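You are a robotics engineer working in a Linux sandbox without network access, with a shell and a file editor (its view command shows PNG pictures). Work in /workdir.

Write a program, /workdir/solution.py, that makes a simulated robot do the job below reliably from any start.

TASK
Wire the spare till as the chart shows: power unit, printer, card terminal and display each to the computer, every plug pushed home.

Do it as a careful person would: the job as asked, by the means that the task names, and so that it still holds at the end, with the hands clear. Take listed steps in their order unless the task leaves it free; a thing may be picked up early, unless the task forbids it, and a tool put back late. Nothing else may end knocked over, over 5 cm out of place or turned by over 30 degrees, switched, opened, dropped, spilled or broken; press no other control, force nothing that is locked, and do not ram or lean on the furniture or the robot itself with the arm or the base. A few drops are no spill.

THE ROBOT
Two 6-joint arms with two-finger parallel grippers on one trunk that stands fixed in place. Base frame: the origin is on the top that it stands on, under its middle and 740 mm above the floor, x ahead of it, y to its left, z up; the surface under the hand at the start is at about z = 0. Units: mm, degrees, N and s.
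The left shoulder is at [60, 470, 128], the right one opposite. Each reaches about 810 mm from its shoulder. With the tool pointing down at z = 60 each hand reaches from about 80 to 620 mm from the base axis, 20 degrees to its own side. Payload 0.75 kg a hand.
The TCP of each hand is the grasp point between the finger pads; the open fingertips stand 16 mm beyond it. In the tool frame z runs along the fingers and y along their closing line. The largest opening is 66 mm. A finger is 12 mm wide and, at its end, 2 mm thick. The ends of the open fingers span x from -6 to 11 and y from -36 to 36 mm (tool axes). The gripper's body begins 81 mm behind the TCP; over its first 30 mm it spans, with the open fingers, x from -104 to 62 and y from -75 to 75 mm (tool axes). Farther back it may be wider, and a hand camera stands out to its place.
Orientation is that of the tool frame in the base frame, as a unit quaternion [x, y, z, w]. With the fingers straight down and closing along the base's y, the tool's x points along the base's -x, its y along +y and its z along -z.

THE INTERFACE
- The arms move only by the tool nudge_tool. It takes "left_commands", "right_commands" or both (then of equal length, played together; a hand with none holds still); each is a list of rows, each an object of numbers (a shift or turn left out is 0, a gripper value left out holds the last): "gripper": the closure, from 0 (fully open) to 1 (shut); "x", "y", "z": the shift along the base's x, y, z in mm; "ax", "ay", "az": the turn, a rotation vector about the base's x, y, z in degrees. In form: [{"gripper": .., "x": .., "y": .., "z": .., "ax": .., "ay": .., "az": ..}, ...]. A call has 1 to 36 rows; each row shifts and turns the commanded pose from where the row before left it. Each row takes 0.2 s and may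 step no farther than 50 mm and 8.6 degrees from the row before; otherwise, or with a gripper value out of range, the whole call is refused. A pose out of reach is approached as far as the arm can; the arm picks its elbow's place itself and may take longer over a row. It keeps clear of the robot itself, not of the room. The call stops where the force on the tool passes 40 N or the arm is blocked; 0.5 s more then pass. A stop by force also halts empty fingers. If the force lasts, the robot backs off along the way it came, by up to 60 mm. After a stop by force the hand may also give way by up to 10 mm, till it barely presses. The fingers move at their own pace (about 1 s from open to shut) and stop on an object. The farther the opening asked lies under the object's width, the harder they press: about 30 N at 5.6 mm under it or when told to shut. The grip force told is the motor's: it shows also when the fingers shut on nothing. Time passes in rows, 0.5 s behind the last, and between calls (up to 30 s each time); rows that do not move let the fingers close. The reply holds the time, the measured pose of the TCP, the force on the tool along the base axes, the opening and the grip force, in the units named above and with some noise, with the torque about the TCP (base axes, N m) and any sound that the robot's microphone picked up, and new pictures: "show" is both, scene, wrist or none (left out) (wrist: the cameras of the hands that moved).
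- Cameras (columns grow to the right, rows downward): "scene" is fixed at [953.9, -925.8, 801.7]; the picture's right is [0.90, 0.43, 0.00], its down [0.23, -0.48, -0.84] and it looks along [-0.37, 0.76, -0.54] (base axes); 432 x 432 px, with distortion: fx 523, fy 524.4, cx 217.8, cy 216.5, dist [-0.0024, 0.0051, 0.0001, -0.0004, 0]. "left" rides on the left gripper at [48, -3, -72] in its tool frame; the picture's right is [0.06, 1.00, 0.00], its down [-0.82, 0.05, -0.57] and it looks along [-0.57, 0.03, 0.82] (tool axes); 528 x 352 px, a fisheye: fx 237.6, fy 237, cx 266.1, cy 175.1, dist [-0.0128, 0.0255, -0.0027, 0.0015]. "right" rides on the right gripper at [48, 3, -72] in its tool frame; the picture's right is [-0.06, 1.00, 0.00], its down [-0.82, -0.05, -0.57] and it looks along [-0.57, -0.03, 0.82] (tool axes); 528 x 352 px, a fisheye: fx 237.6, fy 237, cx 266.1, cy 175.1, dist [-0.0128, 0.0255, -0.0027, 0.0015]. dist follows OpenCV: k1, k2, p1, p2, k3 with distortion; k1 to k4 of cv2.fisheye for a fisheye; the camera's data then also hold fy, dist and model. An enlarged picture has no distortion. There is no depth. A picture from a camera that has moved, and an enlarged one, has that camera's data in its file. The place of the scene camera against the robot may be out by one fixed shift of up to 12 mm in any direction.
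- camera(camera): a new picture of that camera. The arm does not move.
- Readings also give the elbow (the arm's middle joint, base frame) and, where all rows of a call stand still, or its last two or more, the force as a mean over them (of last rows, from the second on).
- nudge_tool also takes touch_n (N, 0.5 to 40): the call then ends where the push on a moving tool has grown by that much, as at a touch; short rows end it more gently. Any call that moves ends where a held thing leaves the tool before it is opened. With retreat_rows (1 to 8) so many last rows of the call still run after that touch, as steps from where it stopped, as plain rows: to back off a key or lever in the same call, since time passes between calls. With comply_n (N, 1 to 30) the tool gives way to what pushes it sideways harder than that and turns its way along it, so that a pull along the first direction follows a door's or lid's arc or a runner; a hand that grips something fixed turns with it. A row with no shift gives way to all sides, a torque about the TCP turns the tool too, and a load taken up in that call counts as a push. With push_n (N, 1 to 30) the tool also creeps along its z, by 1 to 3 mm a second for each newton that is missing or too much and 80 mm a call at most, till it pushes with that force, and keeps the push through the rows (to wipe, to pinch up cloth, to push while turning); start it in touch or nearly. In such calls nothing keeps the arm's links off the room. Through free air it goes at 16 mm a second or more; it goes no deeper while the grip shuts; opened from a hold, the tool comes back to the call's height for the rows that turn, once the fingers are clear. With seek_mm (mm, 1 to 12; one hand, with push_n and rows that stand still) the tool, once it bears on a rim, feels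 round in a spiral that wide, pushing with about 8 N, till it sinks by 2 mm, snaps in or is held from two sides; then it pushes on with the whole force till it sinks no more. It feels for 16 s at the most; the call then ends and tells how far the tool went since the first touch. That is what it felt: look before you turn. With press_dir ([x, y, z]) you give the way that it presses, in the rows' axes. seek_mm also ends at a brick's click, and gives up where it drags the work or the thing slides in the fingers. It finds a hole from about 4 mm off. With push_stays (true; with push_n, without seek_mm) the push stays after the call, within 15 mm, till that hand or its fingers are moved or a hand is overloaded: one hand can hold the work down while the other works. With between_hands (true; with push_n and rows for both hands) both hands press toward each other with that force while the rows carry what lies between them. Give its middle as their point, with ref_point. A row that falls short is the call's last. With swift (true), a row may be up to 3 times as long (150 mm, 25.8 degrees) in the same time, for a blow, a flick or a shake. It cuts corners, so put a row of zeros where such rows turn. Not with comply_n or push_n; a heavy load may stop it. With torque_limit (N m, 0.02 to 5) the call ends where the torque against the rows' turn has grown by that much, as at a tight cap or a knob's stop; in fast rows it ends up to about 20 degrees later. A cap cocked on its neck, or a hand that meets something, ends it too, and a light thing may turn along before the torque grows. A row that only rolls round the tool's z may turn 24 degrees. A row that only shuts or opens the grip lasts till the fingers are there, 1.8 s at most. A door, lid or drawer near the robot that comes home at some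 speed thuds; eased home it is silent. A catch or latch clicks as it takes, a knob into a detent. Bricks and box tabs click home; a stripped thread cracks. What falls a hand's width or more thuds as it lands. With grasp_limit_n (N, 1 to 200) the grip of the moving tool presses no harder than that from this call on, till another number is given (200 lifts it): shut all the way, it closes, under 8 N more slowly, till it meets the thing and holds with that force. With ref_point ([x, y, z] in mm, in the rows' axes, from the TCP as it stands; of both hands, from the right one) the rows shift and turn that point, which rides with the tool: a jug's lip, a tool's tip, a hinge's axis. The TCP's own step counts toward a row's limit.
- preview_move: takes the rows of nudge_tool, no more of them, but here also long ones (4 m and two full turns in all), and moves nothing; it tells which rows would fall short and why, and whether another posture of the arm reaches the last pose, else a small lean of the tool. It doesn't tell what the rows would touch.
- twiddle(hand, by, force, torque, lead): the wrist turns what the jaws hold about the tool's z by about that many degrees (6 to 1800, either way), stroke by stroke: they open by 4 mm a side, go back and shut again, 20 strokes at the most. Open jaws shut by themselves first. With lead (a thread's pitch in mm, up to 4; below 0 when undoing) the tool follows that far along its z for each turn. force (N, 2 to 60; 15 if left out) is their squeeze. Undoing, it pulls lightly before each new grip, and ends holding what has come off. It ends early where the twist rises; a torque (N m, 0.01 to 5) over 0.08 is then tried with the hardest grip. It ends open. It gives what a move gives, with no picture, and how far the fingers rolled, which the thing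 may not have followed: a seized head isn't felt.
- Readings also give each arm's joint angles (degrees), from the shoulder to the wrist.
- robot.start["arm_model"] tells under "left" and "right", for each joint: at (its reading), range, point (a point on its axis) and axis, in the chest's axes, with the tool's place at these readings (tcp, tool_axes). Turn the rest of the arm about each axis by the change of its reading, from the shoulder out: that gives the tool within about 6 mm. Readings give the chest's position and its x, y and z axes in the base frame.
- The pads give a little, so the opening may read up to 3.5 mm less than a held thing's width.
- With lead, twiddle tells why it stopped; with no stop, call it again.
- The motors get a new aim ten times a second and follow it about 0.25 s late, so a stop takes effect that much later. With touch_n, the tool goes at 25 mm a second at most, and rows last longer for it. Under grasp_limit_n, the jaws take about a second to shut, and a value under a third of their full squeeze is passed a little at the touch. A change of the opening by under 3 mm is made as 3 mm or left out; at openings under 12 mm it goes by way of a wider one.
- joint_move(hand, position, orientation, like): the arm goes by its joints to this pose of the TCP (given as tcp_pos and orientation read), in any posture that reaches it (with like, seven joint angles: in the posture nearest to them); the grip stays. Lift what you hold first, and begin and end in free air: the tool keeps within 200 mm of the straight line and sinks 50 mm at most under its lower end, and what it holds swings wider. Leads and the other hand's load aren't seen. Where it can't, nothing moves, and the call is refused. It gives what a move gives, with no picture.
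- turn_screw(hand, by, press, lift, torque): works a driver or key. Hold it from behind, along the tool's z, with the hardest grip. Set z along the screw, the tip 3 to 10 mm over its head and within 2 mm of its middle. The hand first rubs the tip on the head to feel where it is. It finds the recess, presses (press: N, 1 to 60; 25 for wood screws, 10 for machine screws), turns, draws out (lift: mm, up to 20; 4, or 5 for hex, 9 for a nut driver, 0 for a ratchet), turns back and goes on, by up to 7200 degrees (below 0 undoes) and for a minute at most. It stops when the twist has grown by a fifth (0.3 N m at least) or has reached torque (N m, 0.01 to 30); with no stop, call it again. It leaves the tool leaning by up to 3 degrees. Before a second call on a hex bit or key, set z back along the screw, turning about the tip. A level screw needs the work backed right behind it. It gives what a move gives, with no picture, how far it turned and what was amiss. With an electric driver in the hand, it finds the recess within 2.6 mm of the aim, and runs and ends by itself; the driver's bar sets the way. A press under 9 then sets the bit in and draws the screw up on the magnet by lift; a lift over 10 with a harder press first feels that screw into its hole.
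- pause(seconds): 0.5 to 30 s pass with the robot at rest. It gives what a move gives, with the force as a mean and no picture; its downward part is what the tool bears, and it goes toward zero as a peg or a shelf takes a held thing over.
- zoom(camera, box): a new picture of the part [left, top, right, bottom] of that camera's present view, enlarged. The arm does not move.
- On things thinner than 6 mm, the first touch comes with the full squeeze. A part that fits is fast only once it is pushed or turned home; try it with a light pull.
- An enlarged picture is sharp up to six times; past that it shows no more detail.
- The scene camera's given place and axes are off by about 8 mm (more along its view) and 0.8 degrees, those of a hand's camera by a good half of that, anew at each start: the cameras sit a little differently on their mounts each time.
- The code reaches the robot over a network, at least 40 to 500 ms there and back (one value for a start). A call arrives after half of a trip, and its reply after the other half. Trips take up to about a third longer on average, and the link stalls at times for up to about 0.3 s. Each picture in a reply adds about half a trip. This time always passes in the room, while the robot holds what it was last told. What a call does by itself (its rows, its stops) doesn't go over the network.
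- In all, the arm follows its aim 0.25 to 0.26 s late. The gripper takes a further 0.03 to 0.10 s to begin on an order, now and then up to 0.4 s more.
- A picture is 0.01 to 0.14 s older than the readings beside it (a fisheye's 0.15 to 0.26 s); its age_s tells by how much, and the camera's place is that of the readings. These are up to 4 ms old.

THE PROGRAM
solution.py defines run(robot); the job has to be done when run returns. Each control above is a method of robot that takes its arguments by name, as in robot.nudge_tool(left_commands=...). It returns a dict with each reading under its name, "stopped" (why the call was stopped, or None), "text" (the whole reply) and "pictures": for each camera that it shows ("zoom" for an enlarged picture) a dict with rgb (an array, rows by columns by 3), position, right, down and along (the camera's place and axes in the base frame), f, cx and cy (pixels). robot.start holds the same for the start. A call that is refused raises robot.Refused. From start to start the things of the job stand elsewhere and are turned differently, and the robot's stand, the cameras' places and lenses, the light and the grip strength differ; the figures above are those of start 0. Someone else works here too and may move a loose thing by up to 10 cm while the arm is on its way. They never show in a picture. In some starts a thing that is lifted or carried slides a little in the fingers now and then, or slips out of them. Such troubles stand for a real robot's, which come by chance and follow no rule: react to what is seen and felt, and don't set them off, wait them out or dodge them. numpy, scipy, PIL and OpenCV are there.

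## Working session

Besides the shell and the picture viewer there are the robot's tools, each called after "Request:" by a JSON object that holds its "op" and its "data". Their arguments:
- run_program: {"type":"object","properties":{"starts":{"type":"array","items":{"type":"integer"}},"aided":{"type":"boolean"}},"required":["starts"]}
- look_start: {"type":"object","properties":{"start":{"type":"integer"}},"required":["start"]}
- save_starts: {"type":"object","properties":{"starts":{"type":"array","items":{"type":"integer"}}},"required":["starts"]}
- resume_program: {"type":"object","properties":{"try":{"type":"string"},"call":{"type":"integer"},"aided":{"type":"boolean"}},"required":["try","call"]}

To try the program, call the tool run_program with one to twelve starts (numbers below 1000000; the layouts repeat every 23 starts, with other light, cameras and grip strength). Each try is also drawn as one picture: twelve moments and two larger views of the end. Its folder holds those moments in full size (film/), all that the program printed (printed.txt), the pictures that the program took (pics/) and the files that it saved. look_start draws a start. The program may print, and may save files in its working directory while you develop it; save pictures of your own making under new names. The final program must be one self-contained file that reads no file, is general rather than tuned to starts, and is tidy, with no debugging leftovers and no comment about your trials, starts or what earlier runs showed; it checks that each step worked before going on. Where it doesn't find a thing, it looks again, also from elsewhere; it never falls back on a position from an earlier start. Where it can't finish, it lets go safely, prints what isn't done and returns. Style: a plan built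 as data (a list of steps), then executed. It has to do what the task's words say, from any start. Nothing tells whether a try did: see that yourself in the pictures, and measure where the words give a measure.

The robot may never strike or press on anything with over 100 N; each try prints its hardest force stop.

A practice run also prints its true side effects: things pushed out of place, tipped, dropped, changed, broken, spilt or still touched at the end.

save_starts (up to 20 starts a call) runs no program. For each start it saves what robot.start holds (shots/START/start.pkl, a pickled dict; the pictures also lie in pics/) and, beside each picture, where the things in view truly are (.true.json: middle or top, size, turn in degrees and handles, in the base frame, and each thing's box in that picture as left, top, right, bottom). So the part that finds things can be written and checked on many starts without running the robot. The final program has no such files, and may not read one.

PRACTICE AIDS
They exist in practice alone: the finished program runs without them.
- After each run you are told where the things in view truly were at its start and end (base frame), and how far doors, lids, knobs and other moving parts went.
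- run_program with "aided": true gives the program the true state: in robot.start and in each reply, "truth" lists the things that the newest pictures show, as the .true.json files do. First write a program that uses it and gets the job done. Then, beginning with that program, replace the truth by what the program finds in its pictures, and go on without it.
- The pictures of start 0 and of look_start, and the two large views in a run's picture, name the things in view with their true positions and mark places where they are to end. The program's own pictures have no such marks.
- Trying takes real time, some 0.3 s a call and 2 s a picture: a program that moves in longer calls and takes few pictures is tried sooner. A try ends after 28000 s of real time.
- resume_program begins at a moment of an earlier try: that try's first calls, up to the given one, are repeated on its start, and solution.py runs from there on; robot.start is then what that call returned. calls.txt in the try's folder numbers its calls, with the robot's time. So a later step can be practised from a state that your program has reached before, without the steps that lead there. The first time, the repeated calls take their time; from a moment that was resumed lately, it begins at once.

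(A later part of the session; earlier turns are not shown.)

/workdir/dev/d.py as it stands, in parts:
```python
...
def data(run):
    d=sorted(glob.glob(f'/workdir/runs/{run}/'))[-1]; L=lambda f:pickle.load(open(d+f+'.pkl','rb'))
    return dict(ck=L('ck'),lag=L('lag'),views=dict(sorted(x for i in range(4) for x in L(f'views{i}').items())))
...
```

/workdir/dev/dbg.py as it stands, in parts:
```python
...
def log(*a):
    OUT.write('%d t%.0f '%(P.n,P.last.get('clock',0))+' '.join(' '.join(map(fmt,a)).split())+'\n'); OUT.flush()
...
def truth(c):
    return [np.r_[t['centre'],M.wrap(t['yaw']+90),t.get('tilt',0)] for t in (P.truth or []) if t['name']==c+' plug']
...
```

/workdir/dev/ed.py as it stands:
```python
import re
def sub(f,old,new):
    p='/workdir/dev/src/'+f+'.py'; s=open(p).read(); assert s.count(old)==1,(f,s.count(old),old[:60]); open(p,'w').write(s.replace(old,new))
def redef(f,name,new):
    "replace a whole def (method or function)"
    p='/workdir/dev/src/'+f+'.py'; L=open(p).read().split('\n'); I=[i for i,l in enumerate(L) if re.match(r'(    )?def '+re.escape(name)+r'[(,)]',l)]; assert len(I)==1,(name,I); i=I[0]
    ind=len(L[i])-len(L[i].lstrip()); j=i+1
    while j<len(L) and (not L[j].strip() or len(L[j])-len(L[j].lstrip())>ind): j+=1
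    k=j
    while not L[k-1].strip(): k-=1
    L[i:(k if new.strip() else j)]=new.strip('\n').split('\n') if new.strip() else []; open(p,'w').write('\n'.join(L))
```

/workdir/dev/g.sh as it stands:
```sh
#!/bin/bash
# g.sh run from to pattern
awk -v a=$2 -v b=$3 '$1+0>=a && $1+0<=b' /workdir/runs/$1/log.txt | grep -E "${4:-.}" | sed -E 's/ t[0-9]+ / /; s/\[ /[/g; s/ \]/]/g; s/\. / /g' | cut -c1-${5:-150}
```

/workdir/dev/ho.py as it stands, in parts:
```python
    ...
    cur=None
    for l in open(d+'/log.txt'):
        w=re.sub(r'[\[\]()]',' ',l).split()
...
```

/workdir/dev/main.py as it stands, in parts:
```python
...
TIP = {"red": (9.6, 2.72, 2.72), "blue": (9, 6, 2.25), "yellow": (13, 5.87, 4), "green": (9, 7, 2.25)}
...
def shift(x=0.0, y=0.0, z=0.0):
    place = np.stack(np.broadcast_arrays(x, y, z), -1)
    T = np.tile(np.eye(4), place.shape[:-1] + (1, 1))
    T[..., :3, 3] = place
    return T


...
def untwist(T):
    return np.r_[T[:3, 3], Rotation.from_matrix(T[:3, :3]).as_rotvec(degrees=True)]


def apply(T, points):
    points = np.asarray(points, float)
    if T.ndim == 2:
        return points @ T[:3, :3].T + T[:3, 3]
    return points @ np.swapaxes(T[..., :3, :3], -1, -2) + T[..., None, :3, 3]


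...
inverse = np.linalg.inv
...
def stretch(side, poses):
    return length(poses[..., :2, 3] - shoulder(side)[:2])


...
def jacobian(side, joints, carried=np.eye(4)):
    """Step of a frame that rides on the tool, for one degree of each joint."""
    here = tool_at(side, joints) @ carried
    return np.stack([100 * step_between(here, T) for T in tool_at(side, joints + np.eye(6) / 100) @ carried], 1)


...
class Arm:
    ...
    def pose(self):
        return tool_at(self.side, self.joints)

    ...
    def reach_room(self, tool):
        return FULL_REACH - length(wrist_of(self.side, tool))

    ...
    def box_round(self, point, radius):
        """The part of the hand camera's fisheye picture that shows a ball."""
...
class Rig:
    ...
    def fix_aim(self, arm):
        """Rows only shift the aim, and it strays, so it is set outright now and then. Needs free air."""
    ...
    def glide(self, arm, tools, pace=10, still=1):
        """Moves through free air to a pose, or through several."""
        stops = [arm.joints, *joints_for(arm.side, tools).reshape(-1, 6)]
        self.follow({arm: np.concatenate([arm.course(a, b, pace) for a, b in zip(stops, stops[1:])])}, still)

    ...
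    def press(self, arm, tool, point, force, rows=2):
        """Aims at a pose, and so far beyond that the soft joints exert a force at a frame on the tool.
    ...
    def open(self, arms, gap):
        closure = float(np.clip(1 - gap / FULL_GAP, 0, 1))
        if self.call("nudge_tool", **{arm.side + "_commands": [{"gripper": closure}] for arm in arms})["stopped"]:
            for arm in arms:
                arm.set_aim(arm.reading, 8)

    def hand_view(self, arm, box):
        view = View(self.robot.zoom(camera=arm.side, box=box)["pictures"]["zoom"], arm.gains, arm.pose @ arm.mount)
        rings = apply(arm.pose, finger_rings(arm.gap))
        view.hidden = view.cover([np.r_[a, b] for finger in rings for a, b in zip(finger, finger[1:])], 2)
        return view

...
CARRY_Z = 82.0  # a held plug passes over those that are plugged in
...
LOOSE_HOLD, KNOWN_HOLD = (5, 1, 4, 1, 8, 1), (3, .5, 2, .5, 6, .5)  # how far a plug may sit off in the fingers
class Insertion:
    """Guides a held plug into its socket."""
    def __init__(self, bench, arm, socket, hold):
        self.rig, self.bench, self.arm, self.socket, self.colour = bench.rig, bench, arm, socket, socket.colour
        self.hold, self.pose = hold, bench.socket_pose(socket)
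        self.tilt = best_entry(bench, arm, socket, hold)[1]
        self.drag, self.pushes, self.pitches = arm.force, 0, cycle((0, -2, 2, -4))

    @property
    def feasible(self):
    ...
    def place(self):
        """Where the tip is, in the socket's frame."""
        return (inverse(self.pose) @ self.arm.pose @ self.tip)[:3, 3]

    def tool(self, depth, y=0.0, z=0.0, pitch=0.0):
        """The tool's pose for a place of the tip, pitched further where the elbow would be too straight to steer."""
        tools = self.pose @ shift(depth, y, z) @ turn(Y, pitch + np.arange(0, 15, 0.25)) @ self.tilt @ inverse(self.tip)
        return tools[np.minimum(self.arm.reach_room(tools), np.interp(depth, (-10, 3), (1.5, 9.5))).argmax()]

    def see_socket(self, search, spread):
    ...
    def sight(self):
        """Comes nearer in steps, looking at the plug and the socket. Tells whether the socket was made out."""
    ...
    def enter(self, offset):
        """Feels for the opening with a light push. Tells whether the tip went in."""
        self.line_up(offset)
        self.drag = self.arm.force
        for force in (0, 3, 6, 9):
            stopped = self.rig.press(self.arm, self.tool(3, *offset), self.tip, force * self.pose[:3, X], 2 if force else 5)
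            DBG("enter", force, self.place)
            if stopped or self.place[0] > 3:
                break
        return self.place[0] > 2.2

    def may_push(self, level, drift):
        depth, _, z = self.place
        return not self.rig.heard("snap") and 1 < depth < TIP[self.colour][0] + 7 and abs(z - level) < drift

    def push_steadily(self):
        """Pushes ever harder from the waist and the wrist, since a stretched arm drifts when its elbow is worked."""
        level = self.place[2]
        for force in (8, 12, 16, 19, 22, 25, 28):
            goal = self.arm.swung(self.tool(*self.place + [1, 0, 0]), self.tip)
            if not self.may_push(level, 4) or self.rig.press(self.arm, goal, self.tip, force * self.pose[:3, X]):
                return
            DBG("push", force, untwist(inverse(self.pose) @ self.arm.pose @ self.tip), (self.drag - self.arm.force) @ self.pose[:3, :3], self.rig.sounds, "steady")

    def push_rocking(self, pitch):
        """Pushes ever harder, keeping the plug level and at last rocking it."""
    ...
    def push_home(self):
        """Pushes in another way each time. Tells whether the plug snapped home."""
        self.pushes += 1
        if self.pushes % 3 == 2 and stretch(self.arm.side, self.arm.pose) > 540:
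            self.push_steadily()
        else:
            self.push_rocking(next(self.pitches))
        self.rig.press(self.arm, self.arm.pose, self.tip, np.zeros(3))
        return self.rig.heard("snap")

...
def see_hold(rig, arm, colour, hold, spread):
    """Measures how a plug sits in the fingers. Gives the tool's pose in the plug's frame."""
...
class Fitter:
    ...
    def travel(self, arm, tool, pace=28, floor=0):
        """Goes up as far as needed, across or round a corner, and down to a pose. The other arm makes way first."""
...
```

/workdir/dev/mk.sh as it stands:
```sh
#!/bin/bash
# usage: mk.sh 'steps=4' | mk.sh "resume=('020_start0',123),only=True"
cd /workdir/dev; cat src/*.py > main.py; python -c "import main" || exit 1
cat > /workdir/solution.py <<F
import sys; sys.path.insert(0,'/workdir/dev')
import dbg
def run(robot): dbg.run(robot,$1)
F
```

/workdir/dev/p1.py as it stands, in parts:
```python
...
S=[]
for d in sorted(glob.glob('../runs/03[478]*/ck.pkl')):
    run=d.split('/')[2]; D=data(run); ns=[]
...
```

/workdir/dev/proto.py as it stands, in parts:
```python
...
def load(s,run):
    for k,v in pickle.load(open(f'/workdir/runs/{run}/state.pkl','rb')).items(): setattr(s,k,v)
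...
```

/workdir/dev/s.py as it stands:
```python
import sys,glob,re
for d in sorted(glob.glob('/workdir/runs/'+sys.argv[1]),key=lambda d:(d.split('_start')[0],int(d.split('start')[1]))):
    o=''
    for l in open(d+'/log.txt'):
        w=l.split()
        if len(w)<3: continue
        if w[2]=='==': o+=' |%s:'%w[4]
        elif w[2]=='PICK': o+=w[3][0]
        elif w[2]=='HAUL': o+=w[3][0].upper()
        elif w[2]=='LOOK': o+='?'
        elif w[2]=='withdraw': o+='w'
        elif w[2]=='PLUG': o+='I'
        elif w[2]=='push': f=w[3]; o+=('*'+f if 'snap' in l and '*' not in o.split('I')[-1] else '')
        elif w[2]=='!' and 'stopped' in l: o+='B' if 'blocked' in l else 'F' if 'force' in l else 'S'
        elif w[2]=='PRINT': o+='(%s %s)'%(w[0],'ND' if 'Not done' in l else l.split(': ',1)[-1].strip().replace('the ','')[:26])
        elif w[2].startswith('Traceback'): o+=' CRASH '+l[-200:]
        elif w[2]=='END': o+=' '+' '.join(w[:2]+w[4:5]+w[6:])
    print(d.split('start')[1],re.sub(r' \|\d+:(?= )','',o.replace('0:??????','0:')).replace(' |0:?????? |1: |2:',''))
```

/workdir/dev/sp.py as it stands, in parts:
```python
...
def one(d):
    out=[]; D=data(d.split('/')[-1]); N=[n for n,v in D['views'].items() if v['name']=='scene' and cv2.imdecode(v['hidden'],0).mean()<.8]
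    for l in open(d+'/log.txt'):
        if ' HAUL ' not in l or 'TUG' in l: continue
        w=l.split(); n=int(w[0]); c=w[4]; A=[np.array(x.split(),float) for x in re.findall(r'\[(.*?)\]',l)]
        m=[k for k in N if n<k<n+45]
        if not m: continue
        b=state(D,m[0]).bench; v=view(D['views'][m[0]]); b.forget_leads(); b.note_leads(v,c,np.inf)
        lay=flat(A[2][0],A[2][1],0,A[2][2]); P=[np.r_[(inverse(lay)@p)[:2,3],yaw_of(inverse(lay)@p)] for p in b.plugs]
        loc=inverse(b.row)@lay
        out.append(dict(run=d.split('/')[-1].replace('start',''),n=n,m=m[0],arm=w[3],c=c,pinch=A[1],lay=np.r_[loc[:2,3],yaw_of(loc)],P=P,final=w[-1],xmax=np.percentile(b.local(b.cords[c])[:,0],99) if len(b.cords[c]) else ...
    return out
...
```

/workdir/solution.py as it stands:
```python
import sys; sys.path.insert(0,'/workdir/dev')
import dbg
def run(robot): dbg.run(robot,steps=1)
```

```bash
cd /workdir/dev; python s.py '038*'; cat in2.py; python in2.py 430 '038*'; python in2.py 430 '04[56]*'
```

```text
24  |4:RL |5:RL |6:LLR |7:rI*20.00rI*16.00 |8:LR |9:rI*16.00rI*20.00 |10:L |11:lIw*16.00lrI*20.00 |12:?L |13:lI*16.00lI*22.50 958 t1367 2036 149 filled 8
25  |4:RL |5:RL |6:LR |7:rI*16.00rI*20.00 |8:LR |9:rI*16.00rI*16.00 |10:??L |11:llrIF*14.00lI*16.00 |12:?L |13:lI*12.00lI*20.00 912 t1639 2188 159 filled 8
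28  |4:RL |5:RL |6:LR |7:rI*12.00rI*12.00 |8:LR |9:rI*16.00rI*12.00 |10:???L |11:lI*16.00lrI*20.00 |12:?L |13:lI*16.00lI*16.00 908 t1335 2003 154 filled 8
29  |4:RL |5:RL |6:LR |7:rI*12.00rI*16.00 |8:LR |9:rrI*12.00rI*20.00 |10:???L |11:rrIw*20.00lI*16.00 |12:??L |13:lI*16.00lI*16.00 913 t1402 2086 184 filled 8
34  |4:RL |5:RL |6:LR |7:rI*16.00rI*12.00 |8:LR |9:rI*16.00rI*16.00 |10:L |11:lI*16.00lrI*12.00 |12:L |13:lI*16.00lIF 884 t1411 2004 147 filled 8
35  |4:RL |5:RL |6:LR |7:rI*16.00rI*16.00 |8:LR |9:rI*16.00rI*20.00 |10:L |11:lI*16.00lrIBwwSw(745 plug is not in fingers)LLLB(844 stopped in row 6 (left han)BL(853 cord is not where it was s)L(861 cord is not where it was s)L(869 cord is not where it was s)(872 ND) |12:L |13:llI*16.00???R???R???R???R???l(1201 plug is not where it was s)???l(1232 plug is not where it was s)R???l(1286 plug is not where it was s)RrllI*20.00 |17:LLLLL(1593 a plug does not come to li)LLLLB(1720 stopped in row 6 (left han)BFFL(1731 cord is not where it was s)(1734 ND) 1764 t2692 3885 432 filled 7
36  |4:RL |5:RL |6:LLR |7:rI*16.00rIF*22.50 |8:LR |9:rI*20.00rI*20.00 |10:L |11:lI*12.00lrI*12.00 |12:L |13:??lI*12.00?lI*16.00 874 t1376 1998 158 filled 8
37  |4:RLS(139 stopped in row 22 (left ha)L |5:RL |6:LR |7:LR |8:rI*20.00rI*12.00 |9:R |10:rI*12.00rI*12.00 |11:L |12:lIw*8.00lI*16.00 |13:L |14:??lI*16.00lI*12.00 909 t1668 2271 152 filled 8
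38  |4:RL |5:RL |6:LR |7:rI*20.00rI*16.00 |8:LR |9:rI*16.00rI*16.00 |10:?L |11:lI*12.00lrI*16.00 |12:L |13:llI*16.00rIwwrIF*18.00 1019 t1461 2195 157 filled 8
39  |4:RL |5:RL |6:LR |7:LR |8:rI*20.00rI*12.00 |9:???R |10:rI*16.00rI*16.00 |11:L |12:lI*16.00lI*16.00 |13:L |14:l(746 plug is not where it was s)?lI*16.00lI*20.00 893 t1242 1897 172 filled 8
43  |4:RL |5:RL |6:LR |7:rI*12.00rI*16.00 |8:LR |9:rI*16.00rI*16.00 |10:?L |11:lI*12.00lrI*12.00 |12:L |13:lI*16.00rrI*20.00 846 t1256 1934 151 filled 8
45  |4:RL |5:RL |6:LR |7:rI*20.00rI*16.00 |8:LR |9:rI*20.00rI*16.00 |10:L |11:lI*12.00lrI*16.00 |12:L |13:lI*12.00lI*20.00 894 t1320 1981 147 filled 8
from ins import *
for r in sorted(R,key=lambda r:(r['dy'],r['c'])):
    if r['dy']>=int(sys.argv[1]) and r['x']>400: print(r['run'],r['n'],r['c'][0],r['dy'],'near',' '.join('%.0f'%n[2] for n in r['near']),'| in',' '.join('%.1f'%e[3] for e in r['enter'][:3]),'| n',len(r['push']),r['ev'],'z',' '.join('%.0f'%p[3] for p in r['push'][:7]))
038_24 883 g 442 near 1 0 1 3 -4 1 -0 0 0 | in 0.5 0.2 0.2 | n 5 * z -0 0 1 4 4
038_25 846 g 442 near 0 0 -0 | in 0.5 0.5 0.5 | n 4 * z 1 1 1 1
038_28 838 g 442 near 0 -0 0 3 2 -1 -1 | in -0.2 -0.1 1.5 | n 3 * z 1 2 2
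038_34 811 g 442 near -0 -0 | in 0.9 0.8 0.7 | n 10 F* z 1 1 0 4 6 6 7
038_35 957 g 442 near -0 0 0 | in 0.4 0.4 0.4 | n 5 * z 0 0 1 2 3
038_36 810 g 442 near 0 -0 | in -0.0 0.5 0.3 | n 4 * z 0 0 0 0
038_45 775 g 442 near -8 -2 -0 10 1 -4 -0 0 -0 -1 | in 0.3 | n 4 * z 0 0 0 -1
038_37 508 b 444 near -1 0 | in 0.2 0.3 0.2 | n 3 * z 0 0 0
038_37 631 y 444 near 3 -6 8 -4 2 1 -1 -1 2 -2 | in -8.9 -8.9 -8.8 | n 3 w* z 2 2 2
038_24 740 y 446 near -1 -0 -1 -1 2 -2 0 1 -2 1 | in 1.0 0.9 1.2 | n 5 * z 1 1 1 1 2
038_25 664 y 446 near 0 0 | in 0.1 0.4 | n 8 F* z 1 0 0 1 1 2 2
038_28 695 y 446 near -2 -1 -1 1 1 -1 -1 1 2 2 | in 1.2 1.0 -0.6 | n 7 * z -1 -0 -0 0 1 1 3
038_34 673 y 446 near 3 -3 -0 4 -4 1 -1 3 2 0 | in -1.2 -1.2 | n 4 * z -1 -1 0 2
038_35 676 y 446 near 1 -1 -2 4 -6 2 -5 -1 -5 3 | in -4.3 -3.9 | n 29 BwwSw z -4 -4 -4 -4 2 2 2
038_36 678 y 446 near -0 -0 | in 0.5 -0.5 | n 4 * z -1 -1 -0 0
038_45 685 y 446 near -0 7 11 1 -3 -1 -7 -3 -6 3 | in -0.7 1.0 -1.2 | n 4 * z -1 -1 -1 -1
038_38 857 g 448 near 0 0 | in -0.2 -0.1 -0.2 | n 0 ww z 
038_38 941 g 448 near 1 0 1 -1 -1 0 0 | in 0.3 0.3 0.5 | n 8 F* z 1 1 1 2 2 3 4
038_43 802 g 448 near 2 0 | in 0.7 0.7 1.5 | n 4 * z 1 3 6 6
046_203 779 y 440 near -1 0 | in 0.0 1.5 | n 4 * z 1 2 2 2
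046_202 829 g 442 near -0 0 -0 | in 0.0 0.1 0.2 | n 6 * z 0 0 0 1 1 1
046_206 861 g 442 near 0 0 -0 -1 0 -0 | in 0.1 0.2 0.0 | n 3 * z 0 -0 0
046_208 1057 g 442 near -0 0 -1 | in -0.3 -0.2 0.0 | n 5 * z -0 0 -0 -0 2
046_209 837 g 442 near -1 1 1 4 3 -2 -0 | in 1.0 0.9 1.0 | n 4 * z 1 1 1 1
046_211 822 g 442 near 1 -0 | in 0.3 0.4 0.3 | n 8 F* z 1 1 1 1 1 1 2
046_212 907 g 442 near 1 -0 | in 0.0 0.3 0.6 | n 3 * z 1 1 1
046_207 533 b 444 near -0 1 2 -0 -0 -0 -0 | in 0.4 0.4 0.3 | n 3 * z 0 0 0
046_207 613 y 444 near -1 0 | in 1.0 1.0 1.0 | n 22 FFFFwww z 2 6 6 5 6 6 5
046_207 749 y 444 near -7 -1 -0 3 -2 0 | in 0.8 0.9 0.9 | n 4 * z 1 -0 -0 -0
046_202 695 y 446 near -4 -0 | in 0.3 -0.0 | n 3 * z 0 0 0
046_206 687 y 446 near -2 1 -0 -1 0 0 -1 1 -0 1 | in 0.4 0.3 0.6 | n 5 * z 0 0 1 1 1
046_208 854 y 446 near -1 0 | in 0.1 -0.7 | n 8 Fw z 3 5 6 6 6 6 7
046_208 917 y 446 near -3 1 1 10 0 -2 -1 2 0 -1 | in -0.6 0.2 | n 7 * z 0 0 0 0 0 0 1
046_209 698 y 446 near -2 -1 1 1 -1 -0 | in 0.8 0.1 0.5 | n 5 * z 0 0 0 1 2
046_211 699 y 446 near -0 -0 | in -0.6 -0.9 -0.8 | n 4 * z -0 -0 -0 1
046_212 726 y 446 near 1 1 0 | in 1.1 0.8 0.7 | n 16 FFF* z -1 -1 -1 -1 -0 3 4
046_204 882 g 448 near 0 0 0 | in 0.4 0.4 0.5 | n 4 * z 1 1 2 4
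046_210 943 g 448 near 0 0 | in 0.3 0.2 0.2 | n 11 wFF* z 1 1 1 2 2 2 3
```

```bash
cd /workdir/dev; cat > w1.py <<'E'
from d import *
import re
for a in sys.argv[1:]:
    run,n=a.split(':'); n=int(n); d=glob.glob('../runs/'+run.replace('_','_start'))[0]
    W={w[0]:w for w in pickle.load(open(d+'/wr.pkl','rb'))}; side=None; prev=None; k=0
    for l in open(d+'/log.txt'):
        w=l.split(); m=int(w[0])
        if m<n: continue
        if w[2]=='PLUG':
            if side: break
            side=w[3]; print(a,l.strip())
        if w[2] in('near','enter','push'):
            r,aim,wr=W[m][3][side][:3]; J=jacobian(side,r); tau=np.degrees(J[:3].T)/1000@wr[:3]+J[3:].T@wr[3:]
            pl=re.search(r'\[(.*?)\]',l).group(1).split()[:3]
            if prev is not None and (w[2]!='near'or 1): print(m,w[2][0],w[3][:4] if w[2]!='near' else '',' '.join(pl),'| dq',' '.join('%.2f'%x for x in (r-prev)[:5]),'| lag',' '.join('%.2f'%x for x in (r-aim)[:3]),'| tau',' '.join('%.1f'%x for x in tau[:3]))
            prev=r; k+=w[2]=='push'
            if k>5: break
E
python w1.py 046_207:613 046_208:854 046_212:726 046_204:882 046_209:698
```

```text
046_207:613 613 t964 PLUG left (yellow computer)
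627 n  -2.7 -0.3 0.4 | dq -0.46 -1.08 1.93 0.01 -0.59 | lag -0.17 2.33 0.34 | tau -0.0 -0.7 -3.0
628 e 0 1.9 0.3 1. | dq -0.35 -1.39 2.61 -0.02 -1.21 | lag -0.09 2.88 -0.85 | tau -0.3 -0.6 -3.1
629 e 3 2.3 0.1 1. | dq 0.02 -0.09 0.17 -0.09 -0.03 | lag 0.98 2.75 -0.76 | tau 0.8 1.4 0.2
630 e 6 3.1 -0. 1. | dq 0.01 -0.09 0.20 -0.19 0.00 | lag 2.04 2.63 -0.64 | tau 2.6 1.0 -1.1
631 p 8.00 5.3 -0. 2.2 | dq 0.01 0.06 -0.33 -0.49 0.69 | lag 2.74 2.61 -0.75 | tau 4.6 6.0 4.0
632 p 8.00 6.2 -0.3 5.6 | dq -0.02 0.03 -0.69 -0.11 0.89 | lag 2.92 2.40 -1.66 | tau 4.5 4.9 2.7
633 p 12.0 6.7 -0.6 5.5 | dq 0.04 -0.20 0.41 -0.18 -0.17 | lag 4.62 2.34 -1.98 | tau 6.8 0.5 -2.8
634 p 16.0 6.8 -1. 5.4 | dq 0.03 -0.40 0.79 -0.03 -0.53 | lag 5.95 1.72 -1.49 | tau 8.1 -1.9 -6.0
635 p 20.0 8.6 -1.3 5.9 | dq 0.05 0.00 -0.08 -0.48 0.45 | lag 6.75 1.55 -1.48 | tau 10.2 0.1 -3.8
636 p 20.0 9.1 -1.3 6.2 | dq 0.09 -0.04 0.04 -0.34 0.05 | lag 6.82 1.59 -1.67 | tau 9.2 -3.9 -7.3
046_208:854 854 t1438 PLUG right (yellow computer)
868 n  -4. -0. 0. | dq 0.16 -2.28 4.30 -0.00 -2.46 | lag -0.12 1.59 1.07 | tau 0.1 -0.7 -3.0
869 e 0 2.1 -0.2 0.1 | dq 0.52 -1.65 3.19 -0.17 -1.43 | lag -0.07 1.81 0.55 | tau 0.6 -0.9 -3.3
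870 e 3 3.8 -0. -0.7 | dq 0.05 -0.44 1.00 0.18 -0.46 | lag -0.96 1.35 1.47 | tau -0.8 -1.3 -3.5
871 p 8.00 5.9 0.3 3.4 | dq -0.08 -0.00 -0.77 0.69 1.13 | lag -2.66 0.41 0.84 | tau -3.2 -4.3 -4.2
872 p 8.00 7.1 0.6 4.8 | dq -0.04 0.04 -0.32 0.21 0.65 | lag -3.22 1.12 0.39 | tau -4.0 3.6 2.2
873 p 12.0 8.9 1.2 5.6 | dq -0.02 0.04 -0.21 0.34 0.63 | lag -4.79 0.78 0.15 | tau -6.8 4.6 2.0
874 p 12.0 8.9 1.3 5.6 | dq -0.03 -0.06 0.13 0.06 -0.09 | lag -4.79 1.39 -0.40 | tau -6.3 -2.5 -6.9
875 p 16.0 9.5 1.3 5.6 | dq -0.13 -0.55 1.05 0.49 -0.73 | lag -6.22 0.93 0.67 | tau -8.1 -1.4 -6.2
876 p 20.0 10.7 1.3 6.2 | dq 0.01 0.19 -0.45 0.22 0.58 | lag -6.96 0.24 0.49 | tau -9.0 2.7 0.4
046_212:726 726 t1181 PLUG right (yellow computer)
740 n  -4.9 -0. 0.8 | dq 0.17 -0.01 0.07 -0.21 -0.07 | lag -0.11 2.59 -0.63 | tau 0.3 -0.2 -2.0
741 n  -1.9 0.4 0.1 | dq 0.22 -0.61 1.33 -0.05 -0.44 | lag -0.05 2.53 -0.47 | tau -0.2 -1.2 -3.0
742 e 0 1.9 0.6 1.1 | dq 0.25 -1.18 2.08 -0.00 -0.87 | lag -0.10 2.45 -0.51 | tau 0.2 -1.0 -3.5
743 e 3 1.8 0.7 0.8 | dq 0.03 -0.63 1.29 -0.20 -0.95 | lag -1.14 1.79 0.71 | tau -1.8 -0.2 -4.1
744 e 6 1.8 0.8 0.7 | dq -0.01 0.06 -0.11 0.02 0.10 | lag -2.22 0.01 1.26 | tau -4.0 1.7 0.7
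745 e 9 5. -0.4 -1.1 | dq 0.17 0.42 -0.48 0.49 0.52 | lag -3.12 0.40 0.69 | tau -3.8 -3.8 -3.6
746 p 8.00 7.8 -0.3 -0.8 | dq 0.18 -0.50 0.91 0.06 -0.19 | lag -2.88 2.46 -0.75 | tau -3.8 -1.5 -4.1
747 p 8.00 8.4 -0.2 -0.8 | dq 0.01 -0.61 1.19 -0.00 -0.80 | lag -2.96 2.00 0.16 | tau -3.7 0.4 -2.5
748 p 12.0 8.7 0.2 -0.9 | dq -0.03 -0.11 0.21 0.10 -0.07 | lag -4.61 1.04 0.27 | tau -6.2 -2.0 -4.0
749 p 16.0 10.4 0.7 -0.6 | dq 0.03 -0.23 0.39 0.19 0.08 | lag -5.87 1.94 -0.84 | tau -6.8 -1.6 -6.8
750 p 16.0 10.3 -0.4 -0. | dq 0.04 -0.05 -0.02 0.07 -0.23 | lag -5.67 1.09 -0.96 | tau 0.4 -2.6 -2.8
751 p 14.0 11.3 -0.1 3.2 | dq -0.50 1.33 -3.17 1.61 3.01 | lag -5.03 0.41 -0.37 | tau -6.8 5.8 3.5
046_204:882 882 t1398 PLUG right (green computer)
896 n  -2.4 -0.7 0.3 | dq 0.58 -1.02 1.99 -0.78 -0.97 | lag 0.24 2.09 0.19 | tau 0.2 -1.1 -3.4
897 n  -1.5 -0.6 0.2 | dq -0.01 -0.18 0.36 0.18 -0.17 | lag 0.20 2.31 -0.27 | tau 0.2 -0.4 -2.9
898 e 0 0.6 1. 0.4 | dq 0.05 -0.80 1.50 -0.00 -0.59 | lag -0.20 2.30 -0.33 | tau 0.2 -0.8 -3.3
899 e 3 0.9 1. 0.4 | dq -0.00 -0.16 0.29 0.08 -0.24 | lag -1.27 2.12 -0.13 | tau -1.0 -0.7 -3.4
900 e 6 1.5 1. 0.5 | dq 0.01 -0.28 0.52 0.04 -0.35 | lag -2.33 1.21 0.30 | tau -3.4 -2.3 -4.8
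901 e 9 3.1 0.3 1. | dq 0.12 -0.01 -0.08 0.15 0.24 | lag -3.29 0.58 0.89 | tau -5.1 3.9 2.6
902 p 8.00 3.4 0.4 1.2 | dq 0.01 -0.18 0.31 0.02 -0.21 | lag -3.03 2.04 -0.19 | tau -2.9 -0.6 -4.5
903 p 12.0 3.2 0.5 1.2 | dq -0.07 0.00 -0.00 0.13 -0.01 | lag -4.63 0.58 0.96 | tau -6.8 0.9 -0.7
904 p 16.0 3.5 1.3 1.8 | dq -0.12 -0.02 -0.09 0.29 0.32 | lag -6.37 0.43 0.44 | tau -9.1 -0.2 -2.2
905 p 20.0 9.1 1.1 3.7 | dq -0.67 2.37 -5.02 3.57 5.26 | lag -6.46 0.09 0.13 | tau -9.1 0.3 -0.7
046_209:698 698 t1160 PLUG right (yellow computer)
712 n  -4.3 0.3 -1.4 | dq 0.11 -0.41 0.69 0.00 -0.30 | lag -0.06 2.96 -0.63 | tau 0.3 -1.1 -3.0
713 n  -1. 0.4 0.6 | dq 0.23 -1.01 1.60 -0.00 -0.50 | lag 0.02 2.66 -0.31 | tau 0.4 -1.4 -3.5
714 n  -8.3 0.1 1.2 | dq -0.50 1.82 -3.70 -0.03 1.40 | lag 0.35 0.03 2.02 | tau 0.1 1.9 2.9
715 n  -5.7 -1.3 -1.1 | dq 0.27 -0.07 0.59 0.01 -0.37 | lag 0.15 2.79 -0.19 | tau 0.2 0.7 -1.5
716 n  -2.8 0.4 -0.4 | dq 0.10 -1.44 2.69 0.00 -1.06 | lag 0.03 2.46 0.41 | tau 0.3 -0.8 -3.1
717 e 0 1.9 0.5 0.8 | dq 0.33 -1.68 3.04 0.02 -1.45 | lag -0.10 2.63 -0.12 | tau 0.1 -0.6 -3.1
718 e 3 2.8 0.4 0.1 | dq 0.06 -0.33 0.77 0.04 -0.50 | lag -1.11 1.39 0.57 | tau -1.2 -0.7 -1.7
719 e 6 4.3 0.5 0.5 | dq 0.09 0.01 -0.07 0.08 0.31 | lag -2.09 0.49 0.84 | tau -3.0 1.9 2.5
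720 p 8.00 7. 0.2 0.4 | dq 0.19 -0.58 1.14 0.05 -0.46 | lag -2.79 2.58 -0.19 | tau -3.8 -0.5 -3.6
721 p 8.00 7.2 0.3 0.4 | dq 0.02 -0.72 1.36 -0.02 -1.04 | lag -2.88 2.59 -0.44 | tau -3.5 -0.5 -4.1
722 p 12.0 7.7 0.5 0.4 | dq 0.01 -0.41 0.80 -0.00 -0.50 | lag -4.23 2.07 0.23 | tau -4.8 -1.3 -5.4
723 p 16.0 8.2 0.6 0.6 | dq 0.01 -0.07 0.11 0.09 0.00 | lag -5.84 1.32 0.16 | tau -7.5 -1.6 -3.1
724 p 20.0 12.9 0.7 2.4 | dq -0.27 2.09 -4.22 1.93 4.18 | lag -6.27 -0.17 0.64 | tau -8.5 -0.6 -0.7
```

```bash
cd /workdir/dev; cat > e.py <<'E'
from ed import *
sub('f_job','''        return tools[np.minimum(self.arm.reach_room(tools), np.interp(depth, (-10, 3), (1.5, 9.5))).argmax()]
''','''        return tools[np.minimum(self.arm.reach_room(tools), max(7.7 + 0.62 * depth, 1.5)).argmax()]
''')
sub('f_job','''        self.drag, self.pushes, self.pitches = arm.force, 0, cycle((0, -2, 2, -4))
''','''        self.drag, self.pushes, self.pitches = arm.force, 0, cycle((0, -2, 2, -4))
        self.stretched = arm.reach_room(self.tool(3)) < 35
''')
sub('f_job','''            stopped = self.rig.press(self.arm, self.tool(3, *offset), self.tip, force * self.pose[:3, X], 2 if force else 5)
''','''            goal = self.tool(3 + self.stretched * force / 2.5, *offset)
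            stopped = self.rig.press(self.arm, goal, self.tip, force * self.pose[:3, X], 2 if force else 5)
''')
redef('f_job','push_steadily','''
    def push_steadily(self):
        """Pushes in long strokes that only ever bend the elbow, since a stretched arm rears when its joints turn back."""
        _, y, level = self.place
        for beyond, force in ((-2, 9), (0.5, 16), (2.5, 21), (4.5, 25)):
            goal = self.tool(TIP[self.colour][0] + beyond, y, level)
            if not self.may_push(level, 4) or self.rig.press(self.arm, goal, self.tip, force * self.pose[:3, X], 5):
                return
            DBG("push", force, untwist(inverse(self.pose) @ self.arm.pose @ self.tip), (self.drag - self.arm.force) @ self.pose[:3, :3], self.rig.sounds, "steady")
''')
sub('f_job','if self.pushes % 3 == 2 and stretch(self.arm.side, self.arm.pose) > 540:','if self.stretched and self.pushes % 3:')
redef('c_rig','swung','')
E
python e.py; cat > x4.py <<'E'
import dbg
arm,socket,hold=dbg.ARGS; rig=F.rig; bench=F.bench
I=Insertion(bench,arm,socket,hold); F.travel(arm, shift(z=15) @ I.tool(-24), 16, CARRY_Z)
def tr(tag):
    rig.hand_view(arm,arm.box_round(apply(I.pose,[-8,0,10]),36)); log('X',tag,untwist(inverse(I.pose)@arm.pose@I.tip),min(truth(I.colour),key=lambda t:abs(t[1]-I.pose[1,3])))
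for p in range(6):
    rig.sounds=''; log('X sight',I.sight(),I.stretched); log('X entered',p,I.enter((0,0)))
    I.push_steadily(); rig.fix_aim(arm); tr('pushed')
    for k,f in enumerate((8,14,19,24)):
        if I.place[0]<3: break
        rig.press(arm,I.tool(TIP[I.colour][0]-5-2*k),I.tip,-f*I.pose[:3,X],4); log('X pull',f,I.place,(I.drag-arm.force)@I.pose[:3,:3])
    rig.glide(arm,I.tool(-20),4); rig.fix_aim(arm); I.hold=see_hold(rig,arm,I.colour,I.hold,LOOSE_HOLD)
E
./mk.sh "resume=('038_start35',676),only=True,exp='x4.py'"
```

```text
(no output)
```

Request:
{"op": "resume_program", "data": {"try": "038_start35", "call": 676, "aided": true}}

```text
start 35: the program ran to its end; ended at 1204 s after 177 calls; force stops 1, the hardest at 40 N; side effects: spare yellow lead b is still touched; picture: runs/047_start35/film.png
truly, at the start (base frame, mm): red lead middle [476.0, 182.0, 3.0]; red plug middle [532.0, 62.0, 6.0], turned -165.0 degrees; red plug middle [486.0, 50.0, 6.0], turned -165.0 degrees; blue lead middle [605.0, 179.0, 3.0]; blue plug middle [627.0, 49.0, 6.0], turned 179.0 degrees; blue plug middle [579.0, 49.0, 6.0], turned 179.0 degrees; yellow lead middle [481.0, -319.0, 3.0]; yellow plug middle [541.0, -199.0, 6.0], turned -16.0 degrees; yellow plug middle [494.0, -186.0, 6.0], turned -16.0 degrees; green lead middle [575.0, -162.0, 3.0]; green plug middle [543.0, -38.0, 6.0], turned 17.0 degrees; green plug middle [497.0, -53.0, 6.0], turned 17.0 degrees; wiring chart middle [154.0, 30.0, 210.0], turned 82.0 degrees
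truly, at the end (base frame, mm): red lead middle [557.0, -245.0, 17.0]; red plug middle [440.0, -360.0, 36.0], turned 90.0 degrees; red plug middle [440.0, -128.0, 35.0], turned 90.0 degrees; blue lead middle [564.0, -162.0, 16.0]; blue plug middle [441.0, -245.0, 36.0], turned 91.0 degrees; blue plug middle [441.0, -76.0, 36.0], turned 89.0 degrees; yellow lead middle [580.0, 63.0, 21.0]; yellow plug middle [439.0, 129.0, 36.0], turned 88.0 degrees; yellow plug middle [471.0, -24.0, 42.0], turned 90.0 degrees; green lead middle [505.0, 462.0, 3.0]; green plug middle [544.0, 333.0, 6.0], turned -159.0 degrees; green plug middle [589.0, 364.0, 6.0], turned -162.0 degrees; wiring chart middle [129.0, -8.0, 210.0], turned 90.0 degrees
```

```bash
cd /workdir/dev; ./g.sh 047_start35 0 2000 'X|hold|near|enter|push|!|Trace' 150 | cut -c1-130
```

```text
681 hold [-10 0.1 0.6 6.7 1.1 -0.2] gap 15.00 ([439 130 36 179 91.] [475 -25 39 -180 87.])
684 hold [-10 0.1 0.6 6.7 1 -0.2] gap 15.00 ([439 130 36 179 91.] [468 -23 36 -179 89.])
687 hold [-9.8 0.1 2 11.9 0.9 -0.1] gap 15.00 ([439 130 36 179 91.] [463 -24 42 -180 90.])
688 X sight True True
689 near [-6.2 1 -3.5]
690 near [-2.3 -0.4 -2.6]
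691 near [-1.9 -0.2 1.2]
692 near [-7.6 0.1 6.5]
693 near [-6.3 -0.6 1.8]
694 near [-4.5 -2.3 1.1]
695 near [0.3 0.7 -2.3]
696 near [-7.7 0 0.8]
697 near [-5.3 0.1 -0.5]
698 near [-2.1 0.5 0.2]
699 enter 0 [1.9 0.1 -0.2]
700 enter 3 [2.8 0 -0.3]
701 enter 6 [4.4 -0.3 -0.1]
701 X entered 0 True
702 push 9 [7.7 -0.4 -0.2 -0.8 -0 -0.5] [9.7 0.5 0.8] steady
703 push 16 [11.1 -0.1 -0.1 -0.5 -0.5 -0.4] [13.2 -2.4 0.9] steady
704 ! snap
704 push 21 [13 -0.1 -0 -0.5 -0.6 -0.2] [25 2.7 0.5] snap steady
706 X pushed [12.9 -0.2 0.2 -0.7 -0.5 -0.1] [439 -24 36 -180 90.]
707 X pull 8 [12.9 -0.2 0.4] [-32.7 -26.1 0.8]
708 X pull 14 [9.5 -0.1 0.3] [-35.2 -23.5 -0.5]
709 ! pop
709 X pull 19 [-59.4 52.7 4.1] [-21.5 -22.9 0.4]
712 hold [-10.1 0.1 0.7 5.9 0.8 -1.1] gap 15.00 ([439 130 36 179 91.] [473 -27 39 179 87.])
714 hold [-10.1 0.1 0.7 5.9 0.6 -1.1] gap 15.00 ([439 130 36 179 91.] [474 -25 39 -180 86.])
717 hold [-10 0.1 0.6 5.9 0.8 -1.1] gap 15.00 ([439 130 36 179 91.] [470 -23 37 -180 88.])
720 hold [-10 0.1 0.5 5.7 0.8 -1.1] gap 15.00 ([439 130 36 179 91.] [461 -25 36 -180 90.])
721 X sight True True
722 near [-5.8 -0.5 -0.3]
723 near [-4.2 1.1 0.7]
724 near [0 -0.4 1.1]
725 near [-9.9 0.6 1.9]
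726 near [-5.3 -1 -1.1]
727 near [-3.9 0.4 0.5]
728 enter 0 [1.7 0.4 0.1]
729 enter 3 [3.8 -0.1 0.5]
729 X entered 1 True
730 push 9 [6.8 0.1 0.5 -0.7 0.2 -0.8] [12.3 2.4 2.9] steady
731 push 16 [8.3 -0.2 0.2 -0.9 0.1 -1.1] [11.1 -6.5 4.8] steady
732 ! snap
732 push 21 [13.3 0.3 0.9 -0.7 -0.2 -0.6] [20.5 3 4.] snap steady
734 X pushed [13.2 0.1 1 -0.9 -0.1 -0.6] [439 -24 37 -180 88.]
735 X pull 8 [12.9 -0.2 1.1] [-33.2 -28.6 -1.6]
736 X pull 14 [9.6 -0.6 0.5] [-36.6 -25.6 -1.6]
737 ! pop
737 X pull 19 [-58.5 50.7 3.3] [-21 -22.4 0.4]
740 hold [-9.9 0.1 0.8 5 0.7 -0.9] gap 15.00 ([439 130 36 179 91.] [471 -24 38 -180 86.])
742 hold [-9.9 0.1 1.2 6.3 0.4 -0.7] gap 15.00 ([439 130 36 179 91.] [475 -25 39 -180 85.])
745 hold [-9.9 0.1 0.7 4.9 0.7 -0.8] gap 15.00 ([439 130 36 179 91.] [469 -23 39 -180 87.])
748 hold [-9.8 0.1 0.6 4.8 0.8 -0.8] gap 15.00 ([439 130 36 179 91.] [461 -25 37 -180 89.])
749 X sight True True
750 near [-5.5 -0.1 1.2]
751 near [-2 0.4 -0.3]
752 enter 0 [1.4 -0.1 -1.]
753 enter 3 [2.5 0.2 -1.1]
754 enter 6 [4 0.2 -2.]
754 X entered 2 True
755 push 9 [7.1 -0 -2.2 -0.7 0.9 -0.5] [8.2 -0.8 1.8] steady
756 push 16 [10.6 -0.1 -1.6 -1.1 0.7 -0.8] [5.4 -11.9 6.] steady
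757 ! stopped in row 5 (right hand): the force on the tool passed its limit at 40 N (the readings are from after the stop); the co
759 X pushed [12.4 -0.1 -1.2 -1.2 0.6 -0.5] [439 -24 36 -180 91.]
760 X pull 8 [12.2 -0.1 -0.9] [-32.2 -27.2 0.9]
761 ! pop
761 X pull 14 [-22.8 20.7 -0.7] [-20.1 -21.9 0.7]
764 hold [-9.9 0.1 0.6 6.5 0.6 -1.5] gap 15.00 ([439 130 36 179 91.] [470 -26 41 179 88.])
766 hold [-10 0.1 0.7 6.5 0.6 -1.4] gap 15.00 ([439 130 36 179 91.] [473 -24 38 -180 87.])
769 hold [-9.9 0.1 0.6 6.4 0.7 -1.4] gap 15.00 ([439 130 36 179 91.] [469 -24 32 -180 89.])
772 hold [-9.9 0.1 0.5 6.3 0.7 -1.3] gap 15.00 ([439 130 36 179 91.] [461 -24 42 -180 90.])
773 X sight True True
774 near [-5.4 -0.2 1.4]
775 near [-3.2 -1.8 6.9]
776 near [-0.9 0.5 -3.1]
777 near [-9.2 0.5 4.4]
778 near [-7.5 -2.3 8.5]
779 near [-2.7 -0.1 -7.9]
780 near [-0.3 1.1 -2.3]
781 near [-8.4 0.9 3.2]
782 near [-6.1 -2.2 3.4]
783 near [-2.6 0.6 2.4]
784 enter 0 [1.7 0.1 -0.5]
785 enter 3 [2.7 0.1 -0.3]
786 enter 6 [6.9 0.1 1.]
786 X entered 3 True
787 push 9 [7.2 -0.1 1.8 -0.6 -0.1 -0.7] [10.6 1 1.8] steady
788 push 16 [7.4 0.1 1.7 -1 0.1 -0.9] [16.6 -2.8 4.8] steady
789 ! stopped in row 5 (right hand): the arm was blocked; the commanded pose is now the measured one
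791 X pushed [9.4 -0 1.7 -1.5 0.1 -1.2] [443 -24 37 179 87.]
792 X pull 8 [9.1 -0.3 1.9] [-29.7 -23.2 1.6]
793 X pull 14 [-46.4 44.2 0.7] [-15.5 -21.8 0.6]
796 hold [-9.5 0.1 1.2 4.6 0.6 -1.5] gap 15.00 ([439 130 36 178 91.] [472 -24 41 -180 85.])
798 hold [-9.4 0 1.1 4.7 0.6 -1.4] gap 15.00 ([439 130 36 178 91.] [474 -23 37 -180 85.])
801 hold [-9.4 0 1.1 4.6 0.7 -1.4] gap 15.00 ([439 130 36 178 91.] [466 -24 33 -180 87.])
804 hold [-9.3 0.1 1.9 7.6 0.7 -1.3] gap 15.00 ([439 130 36 178 91.] [462 -24 43 -180 88.])
805 X sight True True
806 near [-6.7 -0.8 -0.2]
807 near [-3.5 1.6 -0.2]
808 near [-0.9 1 0.]
809 near [-8.4 -0.3 6.]
810 near [-5.3 0.3 -4.2]
811 near [-2.2 -0.8 -1.]
812 near [-1.4 0.2 1.8]
813 near [-8.8 0.9 3.7]
814 near [-5.9 -1.1 3.9]
815 near [-1.5 -0.4 -4.2]
816 enter 0 [1.9 0.2 -1.9]
817 enter 3 [2.7 0.3 -1.9]
818 enter 6 [6 0 -1.9]
818 X entered 4 True
819 push 9 [7.6 -0 -1.6 -0.7 1.1 -0.7] [11.2 0.9 1.7] steady
820 push 16 [10.9 0.1 -1.7 -0.5 0.7 -0.6] [12.9 -4.4 0.1] steady
821 ! snap
821 push 21 [12.9 -0.3 -1.6 -0.6 0.6 -1.4] [21 -1.9 2.1] snap steady
823 X pushed [13 -0.5 -0.8 -0.8 0.7 -1.5] [439 -24 36 179 90.]
824 X pull 8 [12.1 -0.3 -0.9] [-31.3 -23.8 0.8]
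825 ! pop
825 X pull 14 [-24.1 21.9 -0.1] [-20.3 -22.7 -0.2]
828 hold [-9.5 0 1.1 5.3 0.7 -1.5] gap 15.00 ([439 130 36 178 90.] [471 -25 38 -180 87.])
830 hold [-9.4 0.1 2.4 9.9 0.7 -1.4] gap 15.00 ([439 130 36 178 90.] [473 -25 34 -180 86.])
833 hold [-9.5 0 1 5.2 0.8 -1.5] gap 15.00 ([439 130 36 178 90.] [467 -23 39 -180 87.])
836 hold [-9.5 0 1 5.3 0.8 -1.4] gap 15.00 ([439 130 36 178 90.] [461 -24 39 -180 89.])
837 X sight True True
838 near [-6.2 -0.8 1.8]
839 near [-3.5 0.7 0.5]
840 near [-1.9 0.5 0.1]
841 enter 0 [2.1 -0.2 -0.6]
842 enter 3 [3.4 0.8 -0.2]
842 X entered 5 True
843 push 9 [8.1 0.6 -0.3 -0.2 0.9 -0.8] [12 2 1.] steady
844 push 16 [12 0.6 -0.1 -0.5 0.7 -1.] [17.7 2.9 0.] steady
845 ! snap
845 push 21 [13.4 0.1 -0.4 -0.7 0.7 -1.5] [25.8 6 1.1] snap steady
847 X pushed [13.7 0.1 0.6 -0.8 0.8 -1.4] [439 -24 37 -180 88.]
848 X pull 8 [13.4 0.2 0.8] [-21.6 -13.8 -2.4]
849 X pull 14 [10.7 0 0.7] [-24 -9.9 -5.3]
850 ! pop
850 X pull 19 [-59.9 54.9 4.2] [-18.4 -18.1 -0.5]
853 hold [-9.6 0.1 1.3 3.7 0.9 -1.4] gap 15.00 ([439 129 36 178 90.] [471 -24 42 -180 84.])
```

```bash
cd /workdir/dev; grep -n "stopped" ../runs/047_start35/log.txt | cut -c100-300; python - <<'E'
from d import *
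D=data('047_start35')
for L in D['lag']:
    if 'right' in L and len(L['right'])>1:
        r0,r,aim,goal,lag,n=L['right']
        if 688<n<699 or 773<n<784 or 805<n<816:
            print(n,len(goal),'want',(goal[-1]-r0)[1:3],'got',(r-r0)[1:3],'lag',(r-aim)[1:3],'est2',lag[:,1],'est3',lag[:,2],'q',r[1:3].round(1))
E
```

```text
eadings are from after the stop); the commanded pose is now the measured one snap
easured one
689 2 want [-1.61  4.2 ] got [-1.65  4.94] lag [2.25 0.19] est2 [1.4  2.22] est3 [0.18 0.06] q [58.4 30.1]
690 2 want [-1.05  1.39] got [-0.08  0.01] lag [2.46 0.23] est2 [1.48 2.37] est3 [0.16 0.02] q [58.4 30.1]
691 1 want [-1.64  2.69] got [-1.56  2.3 ] lag [2.3  0.12] est2 [1.46 2.32] est3 [0.14 0.01] q [56.8 32.4]
692 2 want [ 2.91 -5.49] got [ 0.9  -2.81] lag [ 0.99 -0.09] est2 [1.06 2.46] est3 [-0.12 -0.07] q [57.7 29.6]
693 2 want [ 0.77 -0.25] got [ 0.8  -0.66] lag [ 0.97 -0.15] est2 [1.02 2.44] est3 [-0.11 -0.12] q [58.5 28.9]
694 1 want [-1.12  2.54] got [0.04 0.07] lag [ 2.5  -0.32] est2 [1.01 2.51] est3 [-0.27 -0.05] q [58.5 29. ]
695 1 want [-1.82  3.78] got [-2.26  5.09] lag [ 2.65 -0.2 ] est2 [1.05 2.61] est3 [-0.23 -0.02] q [56.3 34.1]
696 2 want [ 3.43 -7.18] got [ 2.84 -6.17] lag [ 1.01 -0.03] est2 [1.02 2.66] est3 [-0.31 -0.03] q [59.1 27.9]
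697 1 want [-1.02  2.16] got [-0.74  1.7 ] lag [ 2.73 -0.32] est2 [1.02 2.72] est3 [-0.33 -0.  ] q [58.4 29.6]
698 1 want [-1.33  2.51] got [-1.28  2.39] lag [ 2.73 -0.31] est2 [1.02 2.73] est3 [-0.32 -0.  ] q [57.1 32. ]
774 2 want [-0.58  2.18] got [-1.31  3.33] lag [2.01 0.38] est2 [1.2  2.04] est3 [0.4  0.06] q [57.6 30.8]
775 1 want [-0.35  0.97] got [-0.   -1.04] lag [ 1.81 -0.04] est2 [1.15 1.92] est3 [ 0.4  -0.02] q [57.6 29.7]
776 2 want [-1.01  3.3 ] got [-0.87  3.61] lag [2.12 0.44] est2 [1.24 2.06] est3 [ 0.42 -0.04] q [56.7 33.3]
777 2 want [ 2.81 -6.12] got [ 1.66 -4.72] lag [ 0.94 -0.15] est2 [0.98 2.07] est3 [ 0.33 -0.13] q [58.4 28.6]
778 2 want [-0.07  1.  ] got [ 0.06 -0.92] lag [1.47 0.14] est2 [0.93 1.6 ] est3 [ 0.23 -0.14] q [58.5 27.7]
779 2 want [-1.21  4.03] got [-0.01  3.21] lag [2.18 0.28] est2 [1.13 2.01] est3 [ 0.22 -0.17] q [58.5 30.9]
780 2 want [-1.87  2.12] got [-2.1   3.02] lag [2.16 0.29] est2 [1.18 2.11] est3 [ 0.26 -0.15] q [56.4 33.9]
781 2 want [ 3.19 -6.71] got [ 2.07 -5.12] lag [ 0.96 -0.2 ] est2 [1.   2.13] est3 [ 0.16 -0.2 ] q [58.4 28.8]
782 1 want [-0.47  1.54] got [ 0.24 -0.5 ] lag [ 1.69 -0.1 ] est2 [1.4  2.31] est3 [ 0.12 -0.22] q [58.7 28.3]
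783 2 want [-1.74  4.08] got [-1.69  3.52] lag [2.16 0.13] est2 [1.4  2.19] est3 [ 0.12 -0.23] q [57.  31.8]
806 2 want [-1.33  3.65] got [-1.17  3.39] lag [2.24 0.02] est2 [1.44 2.24] est3 [ 0.05 -0.16] q [58.5 28.9]
807 1 want [-1.26  2.43] got [-0.67  1.34] lag [2.31 0.09] est2 [1.47 2.29] est3 [ 0.06 -0.22] q [57.9 30.2]
808 1 want [-1.25  2.41] got [-1.18  2.28] lag [2.33 0.1 ] est2 [1.48 2.32] est3 [ 0.07 -0.19] q [56.7 32.5]
809 2 want [ 2.96 -5.83] got [ 1.45 -4.04] lag [ 1.06 -0.32] est2 [1.12 2.36] est3 [-0.04 -0.3 ] q [58.1 28.5]
810 2 want [0.25 0.68] got [-0.03  2.03] lag [1.33 0.03] est2 [1.26 2.37] est3 [ 0.01 -0.34] q [58.1 30.5]
811 1 want [-0.82  0.82] got [-0.05 -0.48] lag [ 2.62 -0.29] est2 [1.29 2.58] est3 [-0.02 -0.31] q [58.1 30. ]
812 1 want [-1.44  2.62] got [-1.8   2.97] lag [ 2.44 -0.05] est2 [1.24 2.48] est3 [-0.03 -0.3 ] q [56.3 33. ]
813 2 want [ 3.39 -6.3 ] got [ 2.25 -4.78] lag [ 1.02 -0.39] est2 [1.07 2.48] est3 [-0.11 -0.39] q [58.5 28.2]
814 2 want [-0.5   1.69] got [ 0.19 -0.4 ] lag [ 2.3  -0.22] est2 [1.09 2.35] est3 [-0.2  -0.42] q [58.7 27.8]
815 2 want [-1.75  4.18] got [-1.23  3.97] lag [ 2.65 -0.18] est2 [1.21 2.57] est3 [-0.2  -0.43] q [57.5 31.8]
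```

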